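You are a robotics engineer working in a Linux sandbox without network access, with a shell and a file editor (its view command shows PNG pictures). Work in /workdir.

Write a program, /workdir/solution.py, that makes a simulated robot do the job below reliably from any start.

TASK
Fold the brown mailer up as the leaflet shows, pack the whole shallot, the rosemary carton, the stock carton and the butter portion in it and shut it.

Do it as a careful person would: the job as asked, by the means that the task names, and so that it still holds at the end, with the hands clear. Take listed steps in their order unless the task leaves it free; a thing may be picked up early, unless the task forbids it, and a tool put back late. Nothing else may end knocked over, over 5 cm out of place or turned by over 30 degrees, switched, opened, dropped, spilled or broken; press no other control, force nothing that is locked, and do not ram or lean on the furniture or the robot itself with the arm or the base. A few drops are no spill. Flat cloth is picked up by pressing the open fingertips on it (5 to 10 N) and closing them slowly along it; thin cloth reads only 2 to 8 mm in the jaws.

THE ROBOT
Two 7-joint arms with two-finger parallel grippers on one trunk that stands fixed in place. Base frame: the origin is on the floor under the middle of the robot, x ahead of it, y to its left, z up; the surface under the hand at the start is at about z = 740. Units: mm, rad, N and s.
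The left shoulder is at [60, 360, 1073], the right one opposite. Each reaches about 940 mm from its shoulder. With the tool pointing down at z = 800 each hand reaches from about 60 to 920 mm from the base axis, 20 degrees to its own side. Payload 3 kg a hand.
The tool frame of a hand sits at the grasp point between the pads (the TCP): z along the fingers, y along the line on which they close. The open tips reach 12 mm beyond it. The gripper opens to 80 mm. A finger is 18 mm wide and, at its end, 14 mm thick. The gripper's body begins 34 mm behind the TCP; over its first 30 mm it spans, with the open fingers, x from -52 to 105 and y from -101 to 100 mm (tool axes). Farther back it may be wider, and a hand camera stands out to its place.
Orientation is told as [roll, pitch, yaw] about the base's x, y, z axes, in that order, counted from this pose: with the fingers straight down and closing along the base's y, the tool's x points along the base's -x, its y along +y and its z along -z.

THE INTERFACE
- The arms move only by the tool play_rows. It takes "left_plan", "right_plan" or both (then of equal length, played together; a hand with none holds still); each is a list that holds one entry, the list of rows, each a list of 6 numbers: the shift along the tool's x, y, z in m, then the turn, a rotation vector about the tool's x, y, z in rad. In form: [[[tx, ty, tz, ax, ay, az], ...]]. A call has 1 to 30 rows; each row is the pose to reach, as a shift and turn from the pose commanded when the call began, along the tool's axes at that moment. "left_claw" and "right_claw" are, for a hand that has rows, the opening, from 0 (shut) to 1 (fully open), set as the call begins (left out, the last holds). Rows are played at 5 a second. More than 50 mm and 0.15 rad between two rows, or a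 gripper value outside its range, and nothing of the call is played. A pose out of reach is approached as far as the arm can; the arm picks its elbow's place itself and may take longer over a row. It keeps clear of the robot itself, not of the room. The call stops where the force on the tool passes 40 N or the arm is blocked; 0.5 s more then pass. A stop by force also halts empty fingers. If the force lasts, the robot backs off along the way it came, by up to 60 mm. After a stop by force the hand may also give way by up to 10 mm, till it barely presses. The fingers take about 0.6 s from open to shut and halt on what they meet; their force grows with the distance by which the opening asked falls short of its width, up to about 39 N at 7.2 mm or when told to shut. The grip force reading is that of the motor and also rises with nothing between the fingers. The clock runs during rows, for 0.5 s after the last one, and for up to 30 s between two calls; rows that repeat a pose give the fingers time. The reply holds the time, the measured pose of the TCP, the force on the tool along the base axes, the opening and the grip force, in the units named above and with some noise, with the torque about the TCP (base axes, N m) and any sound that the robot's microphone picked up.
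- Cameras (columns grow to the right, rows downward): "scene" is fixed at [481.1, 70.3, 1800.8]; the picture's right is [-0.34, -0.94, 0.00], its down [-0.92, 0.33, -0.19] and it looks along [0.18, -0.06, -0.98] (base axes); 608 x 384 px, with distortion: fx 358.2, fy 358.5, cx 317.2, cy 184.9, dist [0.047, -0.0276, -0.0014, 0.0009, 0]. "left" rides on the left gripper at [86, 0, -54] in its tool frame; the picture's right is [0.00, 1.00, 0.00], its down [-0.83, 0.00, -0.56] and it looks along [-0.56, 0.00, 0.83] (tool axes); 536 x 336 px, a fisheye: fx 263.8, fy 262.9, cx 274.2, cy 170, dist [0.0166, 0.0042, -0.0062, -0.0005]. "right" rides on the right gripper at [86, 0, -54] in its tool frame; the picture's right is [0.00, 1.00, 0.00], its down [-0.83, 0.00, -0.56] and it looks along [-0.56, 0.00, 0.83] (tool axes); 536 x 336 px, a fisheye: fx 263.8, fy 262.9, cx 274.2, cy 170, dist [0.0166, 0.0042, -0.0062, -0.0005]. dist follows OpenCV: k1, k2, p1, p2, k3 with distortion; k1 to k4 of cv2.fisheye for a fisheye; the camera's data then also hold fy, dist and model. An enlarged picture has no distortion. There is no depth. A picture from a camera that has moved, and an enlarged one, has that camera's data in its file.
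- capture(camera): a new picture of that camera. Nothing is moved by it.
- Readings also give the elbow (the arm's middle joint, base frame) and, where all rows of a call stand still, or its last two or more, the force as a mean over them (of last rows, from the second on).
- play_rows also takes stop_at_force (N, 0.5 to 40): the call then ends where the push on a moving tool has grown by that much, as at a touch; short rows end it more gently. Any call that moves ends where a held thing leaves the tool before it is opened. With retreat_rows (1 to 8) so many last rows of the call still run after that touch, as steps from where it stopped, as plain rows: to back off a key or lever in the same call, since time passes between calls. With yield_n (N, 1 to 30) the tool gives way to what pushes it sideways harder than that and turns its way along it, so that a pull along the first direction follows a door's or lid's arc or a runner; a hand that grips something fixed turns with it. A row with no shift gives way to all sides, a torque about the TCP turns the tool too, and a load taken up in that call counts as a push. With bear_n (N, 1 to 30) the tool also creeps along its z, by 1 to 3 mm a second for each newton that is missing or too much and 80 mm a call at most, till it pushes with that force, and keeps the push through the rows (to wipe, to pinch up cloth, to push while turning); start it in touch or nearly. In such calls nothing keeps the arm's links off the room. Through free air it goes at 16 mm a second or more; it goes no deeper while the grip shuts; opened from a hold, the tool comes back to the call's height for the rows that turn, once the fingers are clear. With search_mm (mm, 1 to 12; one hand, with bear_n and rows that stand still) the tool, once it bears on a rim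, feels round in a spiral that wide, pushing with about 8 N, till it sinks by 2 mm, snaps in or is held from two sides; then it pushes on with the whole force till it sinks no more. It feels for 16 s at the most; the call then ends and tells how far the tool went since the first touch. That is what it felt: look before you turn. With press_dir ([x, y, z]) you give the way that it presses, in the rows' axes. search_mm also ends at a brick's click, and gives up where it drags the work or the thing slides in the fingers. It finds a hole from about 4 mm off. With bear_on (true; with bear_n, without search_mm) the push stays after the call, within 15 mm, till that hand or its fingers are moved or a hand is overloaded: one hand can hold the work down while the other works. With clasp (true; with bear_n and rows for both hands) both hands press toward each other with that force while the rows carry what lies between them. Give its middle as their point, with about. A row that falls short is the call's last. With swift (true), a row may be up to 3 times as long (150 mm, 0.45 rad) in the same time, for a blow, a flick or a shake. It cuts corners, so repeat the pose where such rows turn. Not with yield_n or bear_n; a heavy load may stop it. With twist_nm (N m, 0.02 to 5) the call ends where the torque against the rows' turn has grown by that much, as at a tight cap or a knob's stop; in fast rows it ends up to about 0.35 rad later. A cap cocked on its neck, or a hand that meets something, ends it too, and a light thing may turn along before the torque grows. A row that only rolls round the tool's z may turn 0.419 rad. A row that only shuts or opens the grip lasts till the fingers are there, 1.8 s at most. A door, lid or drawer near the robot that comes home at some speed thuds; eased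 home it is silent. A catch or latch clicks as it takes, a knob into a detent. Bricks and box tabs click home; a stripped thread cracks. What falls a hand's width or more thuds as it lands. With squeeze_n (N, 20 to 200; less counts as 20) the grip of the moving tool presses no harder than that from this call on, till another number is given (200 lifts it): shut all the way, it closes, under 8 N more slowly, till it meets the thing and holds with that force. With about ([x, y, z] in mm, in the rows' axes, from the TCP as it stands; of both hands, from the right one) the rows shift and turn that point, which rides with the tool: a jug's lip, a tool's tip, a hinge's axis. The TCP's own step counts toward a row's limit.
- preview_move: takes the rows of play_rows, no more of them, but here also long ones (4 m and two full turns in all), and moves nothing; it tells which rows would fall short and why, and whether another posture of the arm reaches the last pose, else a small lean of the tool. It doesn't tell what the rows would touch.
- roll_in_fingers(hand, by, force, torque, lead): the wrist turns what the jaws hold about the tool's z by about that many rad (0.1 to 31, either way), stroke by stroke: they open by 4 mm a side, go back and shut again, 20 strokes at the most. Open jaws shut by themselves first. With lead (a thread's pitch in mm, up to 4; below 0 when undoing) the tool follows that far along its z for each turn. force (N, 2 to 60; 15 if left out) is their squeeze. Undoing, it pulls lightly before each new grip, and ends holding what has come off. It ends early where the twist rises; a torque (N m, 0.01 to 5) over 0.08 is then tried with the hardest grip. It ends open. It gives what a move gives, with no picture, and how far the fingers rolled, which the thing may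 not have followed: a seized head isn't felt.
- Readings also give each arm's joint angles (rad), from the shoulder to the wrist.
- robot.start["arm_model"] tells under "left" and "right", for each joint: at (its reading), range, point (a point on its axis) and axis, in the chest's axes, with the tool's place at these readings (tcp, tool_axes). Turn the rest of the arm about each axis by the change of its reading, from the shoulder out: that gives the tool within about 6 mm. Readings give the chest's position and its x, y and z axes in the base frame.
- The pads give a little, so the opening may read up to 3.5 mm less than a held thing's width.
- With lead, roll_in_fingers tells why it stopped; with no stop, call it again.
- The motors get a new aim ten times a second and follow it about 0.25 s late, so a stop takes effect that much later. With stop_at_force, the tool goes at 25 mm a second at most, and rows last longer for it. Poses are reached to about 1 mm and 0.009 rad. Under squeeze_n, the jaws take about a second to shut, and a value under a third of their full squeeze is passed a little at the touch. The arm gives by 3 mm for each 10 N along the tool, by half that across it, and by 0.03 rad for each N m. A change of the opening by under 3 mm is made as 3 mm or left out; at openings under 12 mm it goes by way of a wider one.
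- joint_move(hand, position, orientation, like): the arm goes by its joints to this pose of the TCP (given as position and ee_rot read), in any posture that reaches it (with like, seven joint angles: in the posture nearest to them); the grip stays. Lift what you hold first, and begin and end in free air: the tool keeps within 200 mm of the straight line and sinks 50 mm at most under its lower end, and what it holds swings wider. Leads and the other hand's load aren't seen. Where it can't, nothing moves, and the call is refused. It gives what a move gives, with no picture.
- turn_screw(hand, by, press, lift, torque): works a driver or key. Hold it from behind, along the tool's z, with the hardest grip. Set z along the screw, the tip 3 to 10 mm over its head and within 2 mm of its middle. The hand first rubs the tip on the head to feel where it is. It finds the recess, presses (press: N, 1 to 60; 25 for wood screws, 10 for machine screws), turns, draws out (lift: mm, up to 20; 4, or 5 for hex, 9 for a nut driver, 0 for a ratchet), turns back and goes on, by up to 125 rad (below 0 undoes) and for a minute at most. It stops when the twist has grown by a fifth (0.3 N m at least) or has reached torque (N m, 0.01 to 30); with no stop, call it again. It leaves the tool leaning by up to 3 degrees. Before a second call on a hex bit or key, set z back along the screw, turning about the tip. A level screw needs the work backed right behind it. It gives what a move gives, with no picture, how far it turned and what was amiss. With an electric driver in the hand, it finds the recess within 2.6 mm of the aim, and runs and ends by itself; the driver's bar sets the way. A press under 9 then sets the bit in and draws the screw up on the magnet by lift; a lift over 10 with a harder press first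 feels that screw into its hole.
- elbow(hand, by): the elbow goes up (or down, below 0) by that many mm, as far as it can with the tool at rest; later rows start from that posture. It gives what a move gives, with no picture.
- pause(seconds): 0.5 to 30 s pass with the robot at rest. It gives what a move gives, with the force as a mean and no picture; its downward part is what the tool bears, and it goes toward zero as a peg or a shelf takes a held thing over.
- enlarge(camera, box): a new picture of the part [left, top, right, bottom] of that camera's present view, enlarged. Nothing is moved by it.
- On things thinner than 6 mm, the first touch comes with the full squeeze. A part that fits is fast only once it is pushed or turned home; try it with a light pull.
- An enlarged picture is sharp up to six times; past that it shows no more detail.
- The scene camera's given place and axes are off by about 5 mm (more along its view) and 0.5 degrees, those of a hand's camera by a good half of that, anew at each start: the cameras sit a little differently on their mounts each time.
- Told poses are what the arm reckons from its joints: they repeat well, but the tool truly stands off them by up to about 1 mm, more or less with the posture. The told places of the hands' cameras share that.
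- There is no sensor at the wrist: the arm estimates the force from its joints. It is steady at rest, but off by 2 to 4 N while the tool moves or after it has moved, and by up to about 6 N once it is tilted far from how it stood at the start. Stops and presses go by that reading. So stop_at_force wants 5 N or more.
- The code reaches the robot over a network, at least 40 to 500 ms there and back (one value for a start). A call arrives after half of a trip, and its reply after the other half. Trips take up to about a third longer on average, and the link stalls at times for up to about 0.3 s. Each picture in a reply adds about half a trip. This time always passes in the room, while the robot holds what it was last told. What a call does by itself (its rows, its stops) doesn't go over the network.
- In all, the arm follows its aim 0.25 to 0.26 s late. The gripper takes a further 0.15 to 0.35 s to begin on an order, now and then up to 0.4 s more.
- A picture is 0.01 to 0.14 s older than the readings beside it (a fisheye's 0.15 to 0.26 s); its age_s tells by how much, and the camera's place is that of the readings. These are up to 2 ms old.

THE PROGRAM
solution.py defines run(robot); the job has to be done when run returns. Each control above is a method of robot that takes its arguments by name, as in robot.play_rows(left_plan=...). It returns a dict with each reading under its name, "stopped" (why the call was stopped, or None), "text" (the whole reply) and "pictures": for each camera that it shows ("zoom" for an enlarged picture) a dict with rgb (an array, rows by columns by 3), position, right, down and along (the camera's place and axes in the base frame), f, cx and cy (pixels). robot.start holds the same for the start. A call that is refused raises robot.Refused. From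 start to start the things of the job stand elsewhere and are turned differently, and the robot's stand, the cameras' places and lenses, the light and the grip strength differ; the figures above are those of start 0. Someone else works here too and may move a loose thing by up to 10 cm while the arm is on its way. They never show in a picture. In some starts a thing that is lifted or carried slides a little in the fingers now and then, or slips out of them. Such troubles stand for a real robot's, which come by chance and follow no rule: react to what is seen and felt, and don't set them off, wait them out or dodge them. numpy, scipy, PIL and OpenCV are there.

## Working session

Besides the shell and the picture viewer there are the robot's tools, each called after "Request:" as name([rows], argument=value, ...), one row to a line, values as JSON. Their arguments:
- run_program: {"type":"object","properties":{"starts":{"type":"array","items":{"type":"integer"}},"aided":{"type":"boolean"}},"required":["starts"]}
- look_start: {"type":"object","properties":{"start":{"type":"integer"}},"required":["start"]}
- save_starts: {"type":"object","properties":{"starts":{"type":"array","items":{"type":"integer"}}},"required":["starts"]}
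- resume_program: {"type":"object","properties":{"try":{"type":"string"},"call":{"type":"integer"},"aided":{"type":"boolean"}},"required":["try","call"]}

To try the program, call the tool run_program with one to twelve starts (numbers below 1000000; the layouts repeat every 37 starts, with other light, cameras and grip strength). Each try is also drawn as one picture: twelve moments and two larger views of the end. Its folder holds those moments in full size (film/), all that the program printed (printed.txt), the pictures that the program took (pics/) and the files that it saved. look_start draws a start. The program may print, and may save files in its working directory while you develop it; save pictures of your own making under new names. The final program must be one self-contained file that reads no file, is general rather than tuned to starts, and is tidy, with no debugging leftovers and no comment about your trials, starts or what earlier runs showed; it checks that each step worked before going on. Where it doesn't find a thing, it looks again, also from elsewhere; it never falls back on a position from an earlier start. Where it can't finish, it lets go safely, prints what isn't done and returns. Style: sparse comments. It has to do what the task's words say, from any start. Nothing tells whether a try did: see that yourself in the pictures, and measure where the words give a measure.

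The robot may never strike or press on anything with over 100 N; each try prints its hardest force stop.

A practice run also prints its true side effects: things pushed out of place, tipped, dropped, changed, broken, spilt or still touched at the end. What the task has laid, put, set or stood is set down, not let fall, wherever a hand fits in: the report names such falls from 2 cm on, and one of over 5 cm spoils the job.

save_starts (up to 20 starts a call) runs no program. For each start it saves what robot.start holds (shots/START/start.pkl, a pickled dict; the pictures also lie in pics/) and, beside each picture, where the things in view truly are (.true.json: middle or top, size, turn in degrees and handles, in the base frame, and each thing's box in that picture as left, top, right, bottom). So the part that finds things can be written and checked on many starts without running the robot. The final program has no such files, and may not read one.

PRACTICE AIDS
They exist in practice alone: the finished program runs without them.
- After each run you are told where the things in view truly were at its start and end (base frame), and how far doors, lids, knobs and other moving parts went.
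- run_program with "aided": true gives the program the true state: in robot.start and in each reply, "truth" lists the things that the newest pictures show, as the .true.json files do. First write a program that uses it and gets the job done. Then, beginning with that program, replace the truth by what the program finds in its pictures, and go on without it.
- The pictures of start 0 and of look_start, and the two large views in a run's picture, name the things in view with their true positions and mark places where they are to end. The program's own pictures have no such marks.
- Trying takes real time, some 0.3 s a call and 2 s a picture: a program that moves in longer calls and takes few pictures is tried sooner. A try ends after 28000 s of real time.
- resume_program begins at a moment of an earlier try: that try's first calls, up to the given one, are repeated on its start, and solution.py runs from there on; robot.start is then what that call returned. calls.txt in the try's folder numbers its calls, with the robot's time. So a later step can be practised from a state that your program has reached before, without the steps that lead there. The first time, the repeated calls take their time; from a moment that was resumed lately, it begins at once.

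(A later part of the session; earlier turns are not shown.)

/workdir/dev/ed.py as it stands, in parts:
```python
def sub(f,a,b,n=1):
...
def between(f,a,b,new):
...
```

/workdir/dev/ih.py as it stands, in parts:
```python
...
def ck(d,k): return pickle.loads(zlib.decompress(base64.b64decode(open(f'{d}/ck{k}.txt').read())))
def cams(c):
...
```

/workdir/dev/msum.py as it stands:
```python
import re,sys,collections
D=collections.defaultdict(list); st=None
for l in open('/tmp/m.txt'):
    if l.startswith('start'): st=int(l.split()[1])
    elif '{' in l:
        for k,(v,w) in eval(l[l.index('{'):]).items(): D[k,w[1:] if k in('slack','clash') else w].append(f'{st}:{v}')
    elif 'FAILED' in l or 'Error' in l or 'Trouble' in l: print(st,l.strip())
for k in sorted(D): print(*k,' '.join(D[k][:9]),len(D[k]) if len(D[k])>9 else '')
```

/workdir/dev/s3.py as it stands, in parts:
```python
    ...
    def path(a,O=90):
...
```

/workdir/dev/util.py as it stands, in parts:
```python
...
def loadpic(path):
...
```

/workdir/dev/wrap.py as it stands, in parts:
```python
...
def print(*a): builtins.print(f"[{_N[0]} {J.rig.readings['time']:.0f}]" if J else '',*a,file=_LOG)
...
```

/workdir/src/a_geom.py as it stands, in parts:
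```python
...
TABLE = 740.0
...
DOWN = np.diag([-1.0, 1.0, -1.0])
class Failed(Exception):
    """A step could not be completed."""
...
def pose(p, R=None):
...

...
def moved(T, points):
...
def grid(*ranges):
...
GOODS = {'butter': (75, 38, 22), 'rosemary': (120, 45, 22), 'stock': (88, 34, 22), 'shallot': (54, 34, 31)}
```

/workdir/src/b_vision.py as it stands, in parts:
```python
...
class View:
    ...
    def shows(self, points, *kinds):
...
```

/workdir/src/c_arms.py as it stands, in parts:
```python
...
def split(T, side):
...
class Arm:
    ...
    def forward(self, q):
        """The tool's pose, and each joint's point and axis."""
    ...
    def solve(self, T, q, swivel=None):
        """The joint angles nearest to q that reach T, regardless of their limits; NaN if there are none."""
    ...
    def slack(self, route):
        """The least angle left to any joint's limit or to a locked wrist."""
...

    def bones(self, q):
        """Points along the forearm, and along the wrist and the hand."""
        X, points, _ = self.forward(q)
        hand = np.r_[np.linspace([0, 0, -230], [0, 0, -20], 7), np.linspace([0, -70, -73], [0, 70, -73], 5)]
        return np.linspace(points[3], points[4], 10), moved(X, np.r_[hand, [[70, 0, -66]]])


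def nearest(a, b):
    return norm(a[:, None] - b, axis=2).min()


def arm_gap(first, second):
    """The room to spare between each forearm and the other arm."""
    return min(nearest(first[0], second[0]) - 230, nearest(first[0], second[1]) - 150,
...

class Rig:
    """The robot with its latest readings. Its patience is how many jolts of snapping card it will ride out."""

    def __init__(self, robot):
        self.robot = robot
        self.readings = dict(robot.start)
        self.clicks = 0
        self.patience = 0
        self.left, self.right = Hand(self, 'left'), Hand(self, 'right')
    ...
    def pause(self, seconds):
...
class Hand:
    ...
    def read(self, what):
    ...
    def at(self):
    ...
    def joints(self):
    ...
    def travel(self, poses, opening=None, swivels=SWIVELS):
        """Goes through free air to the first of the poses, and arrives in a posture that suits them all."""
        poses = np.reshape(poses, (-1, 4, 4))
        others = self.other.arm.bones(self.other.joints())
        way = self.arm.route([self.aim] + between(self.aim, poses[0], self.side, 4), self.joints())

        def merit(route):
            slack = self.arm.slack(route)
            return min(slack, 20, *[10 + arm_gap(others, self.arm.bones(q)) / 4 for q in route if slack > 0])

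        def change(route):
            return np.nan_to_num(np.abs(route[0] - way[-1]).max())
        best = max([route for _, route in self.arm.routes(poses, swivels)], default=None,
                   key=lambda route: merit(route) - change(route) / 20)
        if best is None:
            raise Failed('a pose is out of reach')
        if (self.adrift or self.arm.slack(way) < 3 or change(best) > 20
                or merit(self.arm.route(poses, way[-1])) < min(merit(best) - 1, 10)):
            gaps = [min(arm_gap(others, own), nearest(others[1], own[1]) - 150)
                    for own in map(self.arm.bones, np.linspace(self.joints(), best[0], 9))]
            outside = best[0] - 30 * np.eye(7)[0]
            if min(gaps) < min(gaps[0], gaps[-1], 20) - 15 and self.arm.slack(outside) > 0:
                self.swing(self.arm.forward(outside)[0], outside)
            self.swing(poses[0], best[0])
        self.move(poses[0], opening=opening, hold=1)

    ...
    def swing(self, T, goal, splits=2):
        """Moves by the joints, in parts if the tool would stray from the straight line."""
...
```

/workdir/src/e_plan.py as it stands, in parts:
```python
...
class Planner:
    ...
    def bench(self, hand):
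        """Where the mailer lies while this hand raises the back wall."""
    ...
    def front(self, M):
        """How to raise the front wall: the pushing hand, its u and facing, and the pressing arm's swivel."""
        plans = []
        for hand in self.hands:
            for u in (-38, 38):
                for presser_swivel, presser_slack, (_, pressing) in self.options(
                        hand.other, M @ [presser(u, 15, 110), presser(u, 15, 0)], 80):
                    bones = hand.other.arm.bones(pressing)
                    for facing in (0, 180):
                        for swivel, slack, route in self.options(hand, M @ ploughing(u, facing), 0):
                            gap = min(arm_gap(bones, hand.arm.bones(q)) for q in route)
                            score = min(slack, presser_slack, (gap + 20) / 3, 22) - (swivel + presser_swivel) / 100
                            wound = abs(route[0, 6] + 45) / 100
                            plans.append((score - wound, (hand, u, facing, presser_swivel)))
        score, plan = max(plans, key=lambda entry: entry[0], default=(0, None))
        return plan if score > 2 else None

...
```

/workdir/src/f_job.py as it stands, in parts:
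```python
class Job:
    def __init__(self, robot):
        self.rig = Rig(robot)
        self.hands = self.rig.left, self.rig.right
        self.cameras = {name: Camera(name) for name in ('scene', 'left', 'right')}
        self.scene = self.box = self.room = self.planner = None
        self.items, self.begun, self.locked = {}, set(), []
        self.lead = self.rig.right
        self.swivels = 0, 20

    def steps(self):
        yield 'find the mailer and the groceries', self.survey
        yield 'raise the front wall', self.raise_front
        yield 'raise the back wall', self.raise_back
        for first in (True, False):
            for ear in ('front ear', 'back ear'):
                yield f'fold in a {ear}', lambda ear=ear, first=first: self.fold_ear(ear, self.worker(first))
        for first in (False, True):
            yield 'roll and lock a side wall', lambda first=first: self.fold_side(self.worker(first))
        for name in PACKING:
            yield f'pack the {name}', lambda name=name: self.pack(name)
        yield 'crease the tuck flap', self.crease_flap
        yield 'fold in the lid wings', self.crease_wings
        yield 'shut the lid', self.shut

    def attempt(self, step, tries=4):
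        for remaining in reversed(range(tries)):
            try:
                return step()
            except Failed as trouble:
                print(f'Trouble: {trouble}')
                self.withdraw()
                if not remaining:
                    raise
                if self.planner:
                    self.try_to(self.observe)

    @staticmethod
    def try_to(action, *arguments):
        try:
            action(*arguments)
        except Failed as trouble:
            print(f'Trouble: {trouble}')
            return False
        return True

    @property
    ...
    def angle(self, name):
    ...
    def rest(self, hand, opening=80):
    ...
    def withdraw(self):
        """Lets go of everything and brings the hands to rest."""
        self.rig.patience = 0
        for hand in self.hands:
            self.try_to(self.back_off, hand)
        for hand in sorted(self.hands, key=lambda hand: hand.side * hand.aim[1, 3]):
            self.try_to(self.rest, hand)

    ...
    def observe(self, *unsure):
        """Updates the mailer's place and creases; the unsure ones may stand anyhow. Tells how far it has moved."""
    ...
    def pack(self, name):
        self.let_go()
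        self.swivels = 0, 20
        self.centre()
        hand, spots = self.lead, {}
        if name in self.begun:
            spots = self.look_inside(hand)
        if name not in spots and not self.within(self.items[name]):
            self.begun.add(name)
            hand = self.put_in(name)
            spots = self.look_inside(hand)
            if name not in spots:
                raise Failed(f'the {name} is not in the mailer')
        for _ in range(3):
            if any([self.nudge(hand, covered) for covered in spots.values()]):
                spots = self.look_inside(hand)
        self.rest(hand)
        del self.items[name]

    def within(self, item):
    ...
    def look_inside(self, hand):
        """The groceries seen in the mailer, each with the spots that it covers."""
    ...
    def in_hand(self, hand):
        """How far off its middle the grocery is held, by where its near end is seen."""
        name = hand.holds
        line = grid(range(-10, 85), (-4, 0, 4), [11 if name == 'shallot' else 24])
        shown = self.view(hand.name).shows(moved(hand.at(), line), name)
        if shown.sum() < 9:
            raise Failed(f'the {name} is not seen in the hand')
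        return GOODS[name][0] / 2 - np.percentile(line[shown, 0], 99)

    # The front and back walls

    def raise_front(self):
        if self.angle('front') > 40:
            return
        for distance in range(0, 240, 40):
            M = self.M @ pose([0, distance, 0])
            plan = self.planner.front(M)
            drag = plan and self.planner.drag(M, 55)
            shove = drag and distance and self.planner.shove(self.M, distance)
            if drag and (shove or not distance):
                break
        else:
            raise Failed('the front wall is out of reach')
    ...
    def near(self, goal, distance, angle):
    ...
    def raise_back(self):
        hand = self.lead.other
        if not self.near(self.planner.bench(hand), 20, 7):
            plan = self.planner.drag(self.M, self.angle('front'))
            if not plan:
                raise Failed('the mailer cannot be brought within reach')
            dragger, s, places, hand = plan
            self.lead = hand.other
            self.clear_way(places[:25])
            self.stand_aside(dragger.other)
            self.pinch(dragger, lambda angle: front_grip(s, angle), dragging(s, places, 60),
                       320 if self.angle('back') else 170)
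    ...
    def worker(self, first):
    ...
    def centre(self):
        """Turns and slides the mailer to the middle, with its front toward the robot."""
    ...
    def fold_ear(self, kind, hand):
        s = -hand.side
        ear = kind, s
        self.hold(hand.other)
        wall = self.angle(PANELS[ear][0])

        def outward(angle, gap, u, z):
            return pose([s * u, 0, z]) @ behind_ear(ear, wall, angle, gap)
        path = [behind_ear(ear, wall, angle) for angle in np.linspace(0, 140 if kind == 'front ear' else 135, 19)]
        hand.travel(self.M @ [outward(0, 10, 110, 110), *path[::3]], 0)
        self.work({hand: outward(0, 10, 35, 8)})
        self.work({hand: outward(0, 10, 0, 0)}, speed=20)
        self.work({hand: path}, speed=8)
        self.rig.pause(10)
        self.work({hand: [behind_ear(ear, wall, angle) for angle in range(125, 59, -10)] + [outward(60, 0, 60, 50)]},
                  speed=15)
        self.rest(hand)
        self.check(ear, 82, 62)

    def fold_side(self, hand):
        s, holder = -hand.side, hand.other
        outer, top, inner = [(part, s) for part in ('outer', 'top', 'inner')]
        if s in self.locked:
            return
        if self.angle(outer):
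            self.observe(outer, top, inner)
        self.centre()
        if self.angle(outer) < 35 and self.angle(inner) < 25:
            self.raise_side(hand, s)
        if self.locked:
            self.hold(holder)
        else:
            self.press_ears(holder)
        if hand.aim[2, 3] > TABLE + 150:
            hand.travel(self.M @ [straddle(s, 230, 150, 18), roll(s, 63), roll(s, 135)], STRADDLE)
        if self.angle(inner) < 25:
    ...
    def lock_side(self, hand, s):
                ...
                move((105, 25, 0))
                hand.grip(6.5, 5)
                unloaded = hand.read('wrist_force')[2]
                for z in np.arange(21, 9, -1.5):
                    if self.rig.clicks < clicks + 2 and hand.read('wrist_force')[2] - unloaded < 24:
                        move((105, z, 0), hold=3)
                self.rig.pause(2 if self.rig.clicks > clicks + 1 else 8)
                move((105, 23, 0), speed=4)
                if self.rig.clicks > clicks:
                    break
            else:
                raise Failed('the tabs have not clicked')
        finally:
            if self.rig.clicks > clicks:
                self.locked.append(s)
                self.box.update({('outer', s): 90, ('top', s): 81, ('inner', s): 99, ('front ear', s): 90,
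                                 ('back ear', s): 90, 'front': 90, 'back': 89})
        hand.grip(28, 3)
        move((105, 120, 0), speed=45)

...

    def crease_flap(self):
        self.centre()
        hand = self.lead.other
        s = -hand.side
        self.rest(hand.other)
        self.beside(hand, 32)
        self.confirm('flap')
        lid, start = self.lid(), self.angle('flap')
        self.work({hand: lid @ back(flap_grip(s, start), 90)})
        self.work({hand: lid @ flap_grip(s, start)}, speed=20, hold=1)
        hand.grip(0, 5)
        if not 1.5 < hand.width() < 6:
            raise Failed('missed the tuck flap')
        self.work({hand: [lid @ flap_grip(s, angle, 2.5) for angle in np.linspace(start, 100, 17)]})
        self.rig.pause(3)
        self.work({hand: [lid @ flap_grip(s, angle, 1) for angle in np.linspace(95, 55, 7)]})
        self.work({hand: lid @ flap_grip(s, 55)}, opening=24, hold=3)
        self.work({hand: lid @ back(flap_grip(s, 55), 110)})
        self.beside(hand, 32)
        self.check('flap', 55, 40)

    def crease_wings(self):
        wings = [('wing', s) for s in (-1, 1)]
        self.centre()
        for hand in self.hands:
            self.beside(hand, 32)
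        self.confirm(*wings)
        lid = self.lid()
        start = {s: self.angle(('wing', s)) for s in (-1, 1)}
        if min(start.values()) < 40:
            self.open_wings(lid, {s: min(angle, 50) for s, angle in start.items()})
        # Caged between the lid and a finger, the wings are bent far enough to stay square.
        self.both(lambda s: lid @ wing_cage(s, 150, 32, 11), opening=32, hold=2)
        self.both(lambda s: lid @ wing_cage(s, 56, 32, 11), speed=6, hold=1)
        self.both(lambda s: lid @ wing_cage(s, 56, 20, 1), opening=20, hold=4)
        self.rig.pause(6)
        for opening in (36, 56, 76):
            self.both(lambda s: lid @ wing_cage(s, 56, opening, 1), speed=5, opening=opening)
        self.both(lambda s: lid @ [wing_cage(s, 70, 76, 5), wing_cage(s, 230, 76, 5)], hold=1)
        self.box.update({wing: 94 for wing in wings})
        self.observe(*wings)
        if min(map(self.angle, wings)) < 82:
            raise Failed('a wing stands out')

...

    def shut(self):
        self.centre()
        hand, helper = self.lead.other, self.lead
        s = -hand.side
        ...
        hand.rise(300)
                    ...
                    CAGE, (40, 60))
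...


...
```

```bash
cd /workdir; cat dev/ed.py; cat dev/mock.py; cat dev/mall.sh; cat dev/build.py
```

```text
def sub(f,a,b,n=1):
    f={'a':'a_geom','b':'b_vision','c':'c_arms','d':'d_poses','e':'e_plan','f':'f_job'}[f]; f=f'/workdir/src/{f}.py'
    s=open(f).read(); assert s.count(a)>=1,(f,a); assert n==0 or s.count(a)==n,(f,a,s.count(a)); open(f,'w').write(s.replace(a,b))
def between(f,a,b,new):
    f={'a':'a_geom','b':'b_vision','c':'c_arms','d':'d_poses','e':'e_plan','f':'f_job'}[f]; f=f'/workdir/src/{f}.py'
    s=open(f).read(); assert s.count(a)==1,(f,a,s.count(a)); i=s.index(a); j=s.index(b,i+1) if b else len(s); open(f,'w').write(s[:i]+new+s[j:])
exec(open('/workdir/dev/vt.py').read())
import pickle,os,builtins
N={'butter':'butter portion','rosemary':'rosemary carton','stock':'stock carton','shallot':'whole shallot'}
BOXES=np.array([[[-24,-104,-115],[24,104,-34]],[[-52,-16,-85],[-28,16,-44]],[[76,-16,-85],[113,16,-48]],[[24,-8,-100],[80,8,-68]],[[-45,-45,-260],[45,45,-105]],[[-30,-92,-165],[30,92,-115]],[[-10,-60,-34],[10,60,12]]],float)
PTS=np.concatenate([block(B[0,0],B[1,0],B[0,1],B[1,1],B[0,2],B[1,2],22) for B in BOXES])
def hand_gap(A,B):
    if norm(A[:3,3]-B[:3,3])>480: return 300
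    return min(norm(np.maximum(0,np.maximum(X[0]-P,P-X[1])),axis=1).min() for T in (inv(A)@B,inv(B)@A) for P in [moved(T,PTS)] for X in BOXES)
def box_gap(T,box,w,parts=BODY):
    P=moved(T,parts); best=(1e9,None)
    for (n,(_,_,o)),F in zip(PANELS.items(),MAILER.frames(box)):
        Q=moved(inv(F),P); d=np.hypot(np.minimum(depth_in(o,Q),0),Q[:,2]-1.6).min()-1.6
        best=min(best,(d,str(n)))
    return best
class Fake:
    class Refused(Exception): pass
    def __init__(s,i):
        s.start=pickle.load(open(f'/workdir/shots/{i}/start.pkl','rb')); s.r={k:v for k,v in s.start.items() if k.startswith(('left_','right_'))}
        s.arm={h:Arm(s.start,h) for h in SIDE}; s.q={h:np.degrees(s.r[h+'_joint angles']) for h in SIDE}
        s.T={h:pose(s.r[h+'_position'],Rotation.from_euler('xyz',s.r[h+'_ee_rot']).as_matrix()@DOWN) for h in SIDE}; s.t=0; s.n=0; s.job=None; s.reset(); s.verbose=False; s.heard=''
    def reset(s): s.worst={}
    def note(s,k,v,tag=''):
        if v<s.worst.get(k,(1e9,))[0]:
            f=sys._getframe(); L=[]
            while f:
                if 'f_job' in f.f_code.co_filename and f.f_code.co_name not in('work','both','attempt','try_to','run','<lambda>'): L.append(f'{f.f_code.co_name}:{f.f_lineno}')
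                f=f.f_back
            s.worst[k]=(round(v),str(tag)+'@'+'<'.join(L[:2]))
    def audit(s,hs):
        for h in hs:
            a=s.arm[h]; m=np.minimum(s.q[h]-a.range[:,0],a.range[:,1]-s.q[h]); s.note('slack',a.slack(s.q[h]),h[0]+'q%d'%(np.argmin(m)+1))
            j=s.job
            if j.room:
                P=moved(s.T[h],np.r_[BODY,fingers(s.r[h+'_grip_width'])]); s.note('clash',-j.room.clashes(j.planner.relief,P),h[0])
                if s.T[h][2,3]<TABLE+330 and s.verbose: s.note('box',*box_gap(s.T[h],j.box,0))
                if s.T[h][2,3]<TABLE+330 and s.verbose and s.free: s.note('tipbox',*box_gap(s.T[h],j.box,0,fingers(s.r[h+'_grip_width'])))
                low=P[P[:,2]<TABLE+40]
                if len(low) and s.verbose: s.note('lowy',335-np.abs(low[:,1]).max(),h[0])
        if all(np.isfinite(s.q[h]).all() for h in SIDE): s.note('arm',arm_gap(*[s.arm[h].bones(s.q[h]) for h in SIDE]))
        s.note('hand',hand_gap(s.T['left'],s.T['right']))
    def reply(s):
        for h in SIDE:
            s.r[h+'_position']=s.T[h][:3,3].tolist(); s.r[h+'_ee_rot']=Rotation.from_matrix(s.T[h][:3,:3]@DOWN).as_euler('xyz').tolist(); s.r[h+'_joint angles']=np.radians(s.q[h]).tolist()
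        s.n+=1; s.t+=0.8; return dict(s.r,text='heard: click, click',stopped=None)
    def play_rows(s,**k):
        hs=[h for h in SIDE if h+'_plan' in k]; T0=dict(s.T); R={h:np.array(k[h+'_plan'][0]) for h in hs}; n=len(R[hs[0]]); assert 1<=n<=30 and all(len(R[h])==n for h in hs)
        json.dumps(k); s.free='travel' in [f.f_code.co_name for f in frames()]
        for h in hs:
            if h+'_claw' in k:
                c=k[h+'_claw']; assert 0<=c<=1; s.r[h+'_grip_width']=max(c*80,s.thing)
        for i in range(n):
            for h in hs:
                T=T0[h]@pose(R[h][i,:3]*1000,turn(*np.degrees(R[h][i,3:]))); d,a=apart(T,s.T[h]); assert d<=50 and a<=8.59,(d,a)
                s.T[h]=T; q=s.arm[h].solve(T,s.q[h])
                if not np.isfinite(q).all(): s.note('slack',-99,h[0])
                else: s.q[h]=q
            if i%2==0 or i==n-1: s.audit(hs)
        s.t+=n*0.2; return s.reply()
    thing=3
    def joint_move(s,hand,position,orientation,like):
        q0=s.q[hand]; q1=np.degrees(like); s.free=True
        for t in np.linspace(0,1,9)[1:]: s.q[hand]=q0+(q1-q0)*t; s.T[hand]=s.arm[hand].forward(s.q[hand])[0]; s.audit([hand])
        s.T[hand]=pose(position,Rotation.from_euler('xyz',orientation).as_matrix()@DOWN); s.t+=2.5+np.abs(q1-q0).max()/60; s.swings+=1; return s.reply()
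    swings=0
    def pause(s,seconds): s.t+=seconds; return s.reply()
def frames():
    f=sys._getframe()
    while f: yield f; f=f.f_back
Hand.feel=lambda s,T,d,depth: 0
def room_of(i):
    p=f'/tmp/room{i}.pkl'
    T=truth(i); box=placed_at({},tframe(T)); items={n:dict(x=T[k]['centre'][0],y=T[k]['centre'][1],yaw=T[k]['yaw'],size=GOODS[n]) for n,k in N.items() if k in T}
    d=sorted(glob.glob(f'/workdir/runs/07[23]_start{i}'))
    if d: V=load(d[-1])[1]; V=V[:3]+V[4:8]
    else: V=[View(Camera(n),loadpic(f'/workdir/shots/{i}/pics/000_{n}.png')) for n in ('scene','left','right')]
    return box,items,Room(V,box,items.values())
class Mock(Job):
    def view(s,n): s.rig.robot.t+=0.4; s.pics+=1
    pics=0
    def survey(s):
        s.sweep(430,360,320,0,25); s.sweep(540,260,270,-90,10); s.sweep(640,230,260,-165,0)
        s.box,s.items,s.room=room_of(s.i); s.planner=Planner(s.hands,s.room)
    def observe(s,*u): s.view(0); s.view(0); return 0
    def pick(s,name,offset=0,*a):
        global find_item
        find_item=lambda n,*a: s.items[n]; s.rig.robot.thing=s.items[name]['size'][1]; s.off=offset
        try: return Job.pick(s,name,offset,*a)
        finally: s.rig.robot.thing=3
    def in_hand(s,h): return s.off
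    def look_inside(s,h): h.travel(s.M @ [tip(0, 10, 290, 270), tip(0, -20, 25, 270)], 80, (0, 20)); return {n:np.zeros((5,2)) for n in s.begun}
    def park(s,n,needed): a=s.items[n]; Job.park(s,n,needed); b=s.items[n]; print('   park',n,[round(a[k]) for k in ('x','y','yaw')],[round(b[k]) for k in ('x','y','yaw')])
    def shove(s,p,d): print('   shove',d,list(p.values())); Job.shove(s,p,d)
    def lift_edge(s,h,u,f): print('   front',h.name,u,f); Job.lift_edge(s,h,u,f)
    def drag(s,h,sd,pl): print('   drag',h.name,sd,round(yaw_of(pl[0])),np.round(pl[-1][:2,3])); Job.drag(s,h,sd,pl)
def mock(i,upto=99,verbose=False):
    F=Fake(i); F.verbose=verbose; j=Mock(F); j.i=i; F.job=j; print('start',i)
    for k,(name,step) in enumerate(j.steps()):
        if k>upto: break
        F.reset(); t0=time.time()
        try: step()
        except Failed as e: print('   FAILED',name,e); break
        lim=dict(slack=10,clash=0,arm=0,hand=40,box=8,tipbox=25,lowy=0)
        bad={k:v for k,v in F.worst.items() if v[0]<lim[k]}
        if bad or verbose: print('  ',name,f't={F.t:.0f} n={F.n} sw={F.swings} pics={j.pics}',bad)
    return j
if __name__=='__main__':
    for i in eval(sys.argv[1]): mock(i,int(sys.argv[2]),len(sys.argv)>3)
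cd /workdir; python3 dev/mock.py ${1:-[0,1,2,3,4,5,6,7,8,9]} 99 > /tmp/m1.txt 2>&1 & python3 /workdir/dev/mock.py ${2:-[10,11,12,13,14,15,20,31,32,33]} 99 > /tmp/m2.txt 2>&1; wait; cat /tmp/m1.txt /tmp/m2.txt > /tmp/m.txt; python3 dev/msum.py | awk '{print}' | grep -v -E "^hand @(fold_side|raise_front)"; grep -E "^start|shove" /tmp/m.txt | tr '\n' ' '
"""build.py final | build.py UPTO [rundir step] [hookfile]"""
import sys,glob,pickle,zlib,base64,re,py_compile
s=''.join(open(f).read() for f in sorted(glob.glob('/workdir/src/[a-f]_*.py')))
a=sys.argv[1:]
if a[0]!='final':
    hook=a.pop() if a[-1].endswith('.py') else None
    ck=''
    if len(a)>1:
        d=glob.glob('/workdir/runs/'+a[1]+'*')[0]; ck=open(f'{d}/ck{a[2]}.txt').read(); c=pickle.loads(zlib.decompress(base64.b64decode(ck))); print(d,'n',c['n'],'time',c['time'])
        for l in open(d+'/calls.txt'):
            if re.match(r'\s*(%d|%d|%d)\b'%(c['n']-1,c['n'],c['n']+1),l): print(l.strip()[:100])
    s+=open('/workdir/dev/wrap.py').read()+f'UPTO={a[0]}\nCK={ck!r}\n'+(open(hook).read() if hook else '')
open('/workdir/solution.py','w').write(s); py_compile.compile('/workdir/solution.py',doraise=True)
```

```bash
cd /workdir; cp -r src /tmp/src_0; python3 - <<'E'
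import sys; sys.path.insert(0,'dev')
from ed import *
between('c','    def bones(self, q):','class Rig:','''    def bones(self, q):
        """Points along the forearm, and along the hand's axis."""
        X, points, _ = self.forward(q)
        return np.r_[np.linspace(points[3], points[4], 10), moved(X, np.linspace([0, 0, -207], [0, 0, -70], 5))]


def arm_gap(first, second):
    """The room to spare between each forearm and the other arm."""
    distances = norm(first[:, None] - second, axis=2)
    return min(distances[:10].min(), distances[:, :10].min()) - 200


''')
between('c','            gaps = [min(arm_gap(others, own)','            self.swing(poses[0], best[0])','''            gaps = [arm_gap(others, self.arm.bones(q)) for q in np.linspace(self.joints(), best[0], 9)]
            # Close to the other arm, the last part of the way comes from outside.
            outside = best[0] - 30 * np.eye(7)[0]
            X = self.arm.forward(outside)[0]
            X[2, 3] = max(X[2, 3], TABLE + 170)
            outside = self.arm.solve(X, outside)
            if min(gaps) < min(gaps[0] - 40, 75) and self.arm.slack(outside) > 0:
                self.swing(X, outside)
''')
between('f','    def steps(self):','    @staticmethod\n    def try_to','''    def steps(self):
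        """Each step with its name."""
        yield 'find the mailer and the groceries', self.survey
        yield 'raise the front wall', self.raise_front
        yield 'raise the back wall', self.raise_back
        for first in (True, False):
            for ear in ('front ear', 'back ear'):
                yield f'fold in a {ear}', lambda ear=ear, first=first: self.fold_ear(ear, self.worker(first))
        for first in (False, True):
            yield 'roll and lock a side wall', lambda first=first: self.fold_side(self.worker(first))
        for name in PACKING:
            yield f'pack the {name}', lambda name=name: self.pack(name)
        yield 'crease the tuck flap', self.crease_flap
        yield 'fold in the lid wings', self.crease_wings
        yield 'shut the lid', self.shut

    def attempt(self, step, tries=4):
        for remaining in reversed(range(tries)):
            try:
                return step()
            except Failed as trouble:
                print(f'Trouble: {trouble}')
                self.withdraw()
                if not remaining:
                    raise
                if self.planner:
                    self.try_to(self.observe, *self.bending)

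''')
sub('f',"self.items, self.begun, self.locked = {}, set(), []","self.items, self.begun, self.locked, self.bending = {}, set(), [], []")
sub('f',"""        self.rig.patience = 0
        for hand in self.hands:
            self.try_to(self.back_off, hand)""","""        self.rig.patience = 0
        self.rig.pause(0.5)
        for hand in self.hands:
            self.try_to(self.back_off, hand)""")
sub('f',"""        if self.angle('front') > 40:
            return
""","""        self.bending = ['front']
        if self.angle('front') > 40:
            return
""")
sub('f',"""        hand = self.lead.other
        if not self.near(self.planner.bench(hand), 20, 7):
            plan""","""        self.bending = ['front', 'back']
        hand = self.lead.other
        if not self.near(self.planner.bench(hand), 20, 7):
            plan""")
sub('f',"""        ear = kind, s
""","""        ear = kind, s
        self.bending = [ear]
""")
sub('f',"""        if s in self.locked:
            return
        if self.angle(outer):
            self.observe(outer, top, inner)
        self.centre()
""","""        if s in self.locked:
            return
        self.bending = [outer, top, inner]
        self.centre()
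""")
sub('f',"""            if self.rig.clicks > clicks:
                self.locked.append(s)
""","""            if self.rig.clicks > clicks:
                self.locked.append(s)
                self.bending = []
""")
sub('f',"""    def crease_flap(self):
""","""    def crease_flap(self):
        self.bending = ['flap']
""")
sub('f',"""        wings = [('wing', s) for s in (-1, 1)]
""","""        wings = self.bending = [('wing', s) for s in (-1, 1)]
""")
sub('f',"""    def shut(self):
""","""    def shut(self):
        self.bending = ['lid']
""")
sub('f',"""            spots = self.look_inside(hand)
        if name not in spots and not self.within(self.items[name]):
            self.begun.add(name)
""","""            spots = self.look_inside(hand)
        if name not in spots and not self.within(self.items[name]):
            if name in self.begun:
                self.rest(hand)
            self.begun.add(name)
""")
between('f',"        line = grid(range(-10, 85)","    # The front and back walls",'''        line = grid(range(-10, 85), (-4, 0, 4), [11 if name == 'shallot' else 24])
        view, points = self.view(hand.name), moved(hand.at(), line)
        before_table = np.cumsum(view.shows(points, 'table') & (line[:, 0] > 5)) < 24
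        shown = view.shows(points, name) & before_table
        if shown.sum() < 9:
            raise Failed(f'the {name} is not seen in the hand')
        return GOODS[name][0] / 2 - np.percentile(line[shown, 0], 99)

''')
sub('e',"(gap + 20) / 3","gap / 3")
E
cat dev/ih.py | head -40
```

```text
import sys,glob,pickle,zlib,base64,json
sys.path.insert(0,'/workdir/dev')
from util import loadpic
exec(''.join(open(f).read() for f in sorted(glob.glob('/workdir/src/[a-f]_*.py'))))
def ck(d,k): return pickle.loads(zlib.decompress(base64.b64decode(open(f'{d}/ck{k}.txt').read())))
def cams(c):
    C={n:Camera(n) for n in c['cams']}
    for n in C: C[n].__dict__.update(c['cams'][n])
    return C
if __name__=='__main__':
    d='/workdir/runs/078_start14'; C=cams(ck(d,9))
    v=View(C['right'],loadpic(d+'/pics/501_right.png'))
    for n,(r,c) in dict(end=(215,280),top=(250,300),top2=(310,320),floor=(150,280),floor2=(215,200),wall=(120,120),lid=(300,130),table=(150,30),pad=(260,215),finger=(300,170)).items():
        print(n,np.round(v.colour[:,r,c],2),v.rgb[r,c].round())
```

```bash
cd /workdir; python3 - <<'E'
import sys; sys.path.insert(0,'dev')
from ed import *
between('f',"        line = grid(range(-10, 85)","    # The front and back walls",'''        lines = grid(range(-10, 85), (-4, 0, 4), [11 if name == 'shallot' else 24]).reshape(-1, 3, 3)
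        view, points = self.view(hand.name), moved(hand.at(), lines)
        table = np.convolve(view.shows(points, 'table').all(1), np.ones(8))[:len(lines)]
        shown = view.shows(points, name) & (np.maximum.accumulate(table) < 8)[:, None]
        if shown.sum() < 9:
            raise Failed(f'the {name} is not seen in the hand')
        return GOODS[name][0] / 2 - np.percentile(lines[shown, 0], 99)

''')
E
cat > dev/ih2.py <<'E'
exec(open('/workdir/dev/ih.py').read().split("if __name__")[0])
import os
for d in ['/workdir/runs/082_start30','/workdir/runs/082_start10']:
    C=cams(ck(d,9)); pics=sorted(glob.glob(d+'/pics/*.png')); tr=[json.loads(l) for l in open(d+'/trace.jsonl')]
    caps=[t for t in tr if t['c'] in('capture','enlarge')]; pics=[p for p in pics if not os.path.basename(p).startswith('000')]
    assert len(caps)==len(pics),(len(caps),len(pics))
    k=0
    for t,p in zip(caps,pics):
        if t['at'].startswith('in_hand'):
            h=p.split('_')[-1][:-4]; name=list(PACKING)[k if '10' in d[-2:] else 0]; k+=1
            class H: pass
            H.name=h; H.holds=name; H.at=lambda: pose(t[h+'_position'],Rotation.from_euler('xyz',t[h+'_ee_rot']).as_matrix()@DOWN)
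            class J: view=lambda n: View(C[h],loadpic(p))
            print(name,Job.in_hand(J,H))
E
python3 dev/ih2.py; bash dev/mall.sh 2>&1 | tail -40 | cut -c1-220
```

```text
butter 19.5
butter 19.5
butter 18.5
rosemary 2.0
stock 14.0
shallot 3.030000000000001
arm @lift_edge:394<raise_front:375 3:-6 
clash @crease_wings:722 6:-1 
clash @fold_side:583 9:-1 
clash @open_wings:730<crease_wings:714 1:-1 
clash @pick:200<park:255 9:-4 
clash @pick:200<put_in:296 1:-2 33:-6 
clash @press_ears:631<fold_side:568 3:-1 
clash @set_down:230<park:256 12:-7 
clash @shut:769 6:-1 
hand @raise_side:605<fold_side:564 0:34 1:34 2:34 3:34 4:34 5:34 6:34 7:34 8:34 20
slack q4@back_off:92<withdraw:80 1:1 3:2 4:6 15:3 32:5 
slack q4@fold_ear:546 0:8 1:8 2:8 4:8 5:8 6:8 7:8 11:8 12:8 16
slack q4@fold_ear:548 9:8 10:8 
slack q4@fold_ear:549 3:9 8:8 
slack q4@pinch:414<raise_back:456 8:5 
slack q4@raise_front:379 11:9 
slack q4@rest:70<withdraw:82 2:7 9:8 10:5 
slack q7@raise_front:371 33:8 
start 0 start 1 start 2 start 3 start 4 start 5 start 6 start 7 start 8 start 9 start 10 start 11 start 12 start 13 start 14 start 15 start 20 start 31    shove 120 [(210, 0, 5), (-210, 90, 5)] start 32 start 33    shove
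```

```bash
cd /workdir; python3 dev/build.py 2
```

```text
(no output)
```

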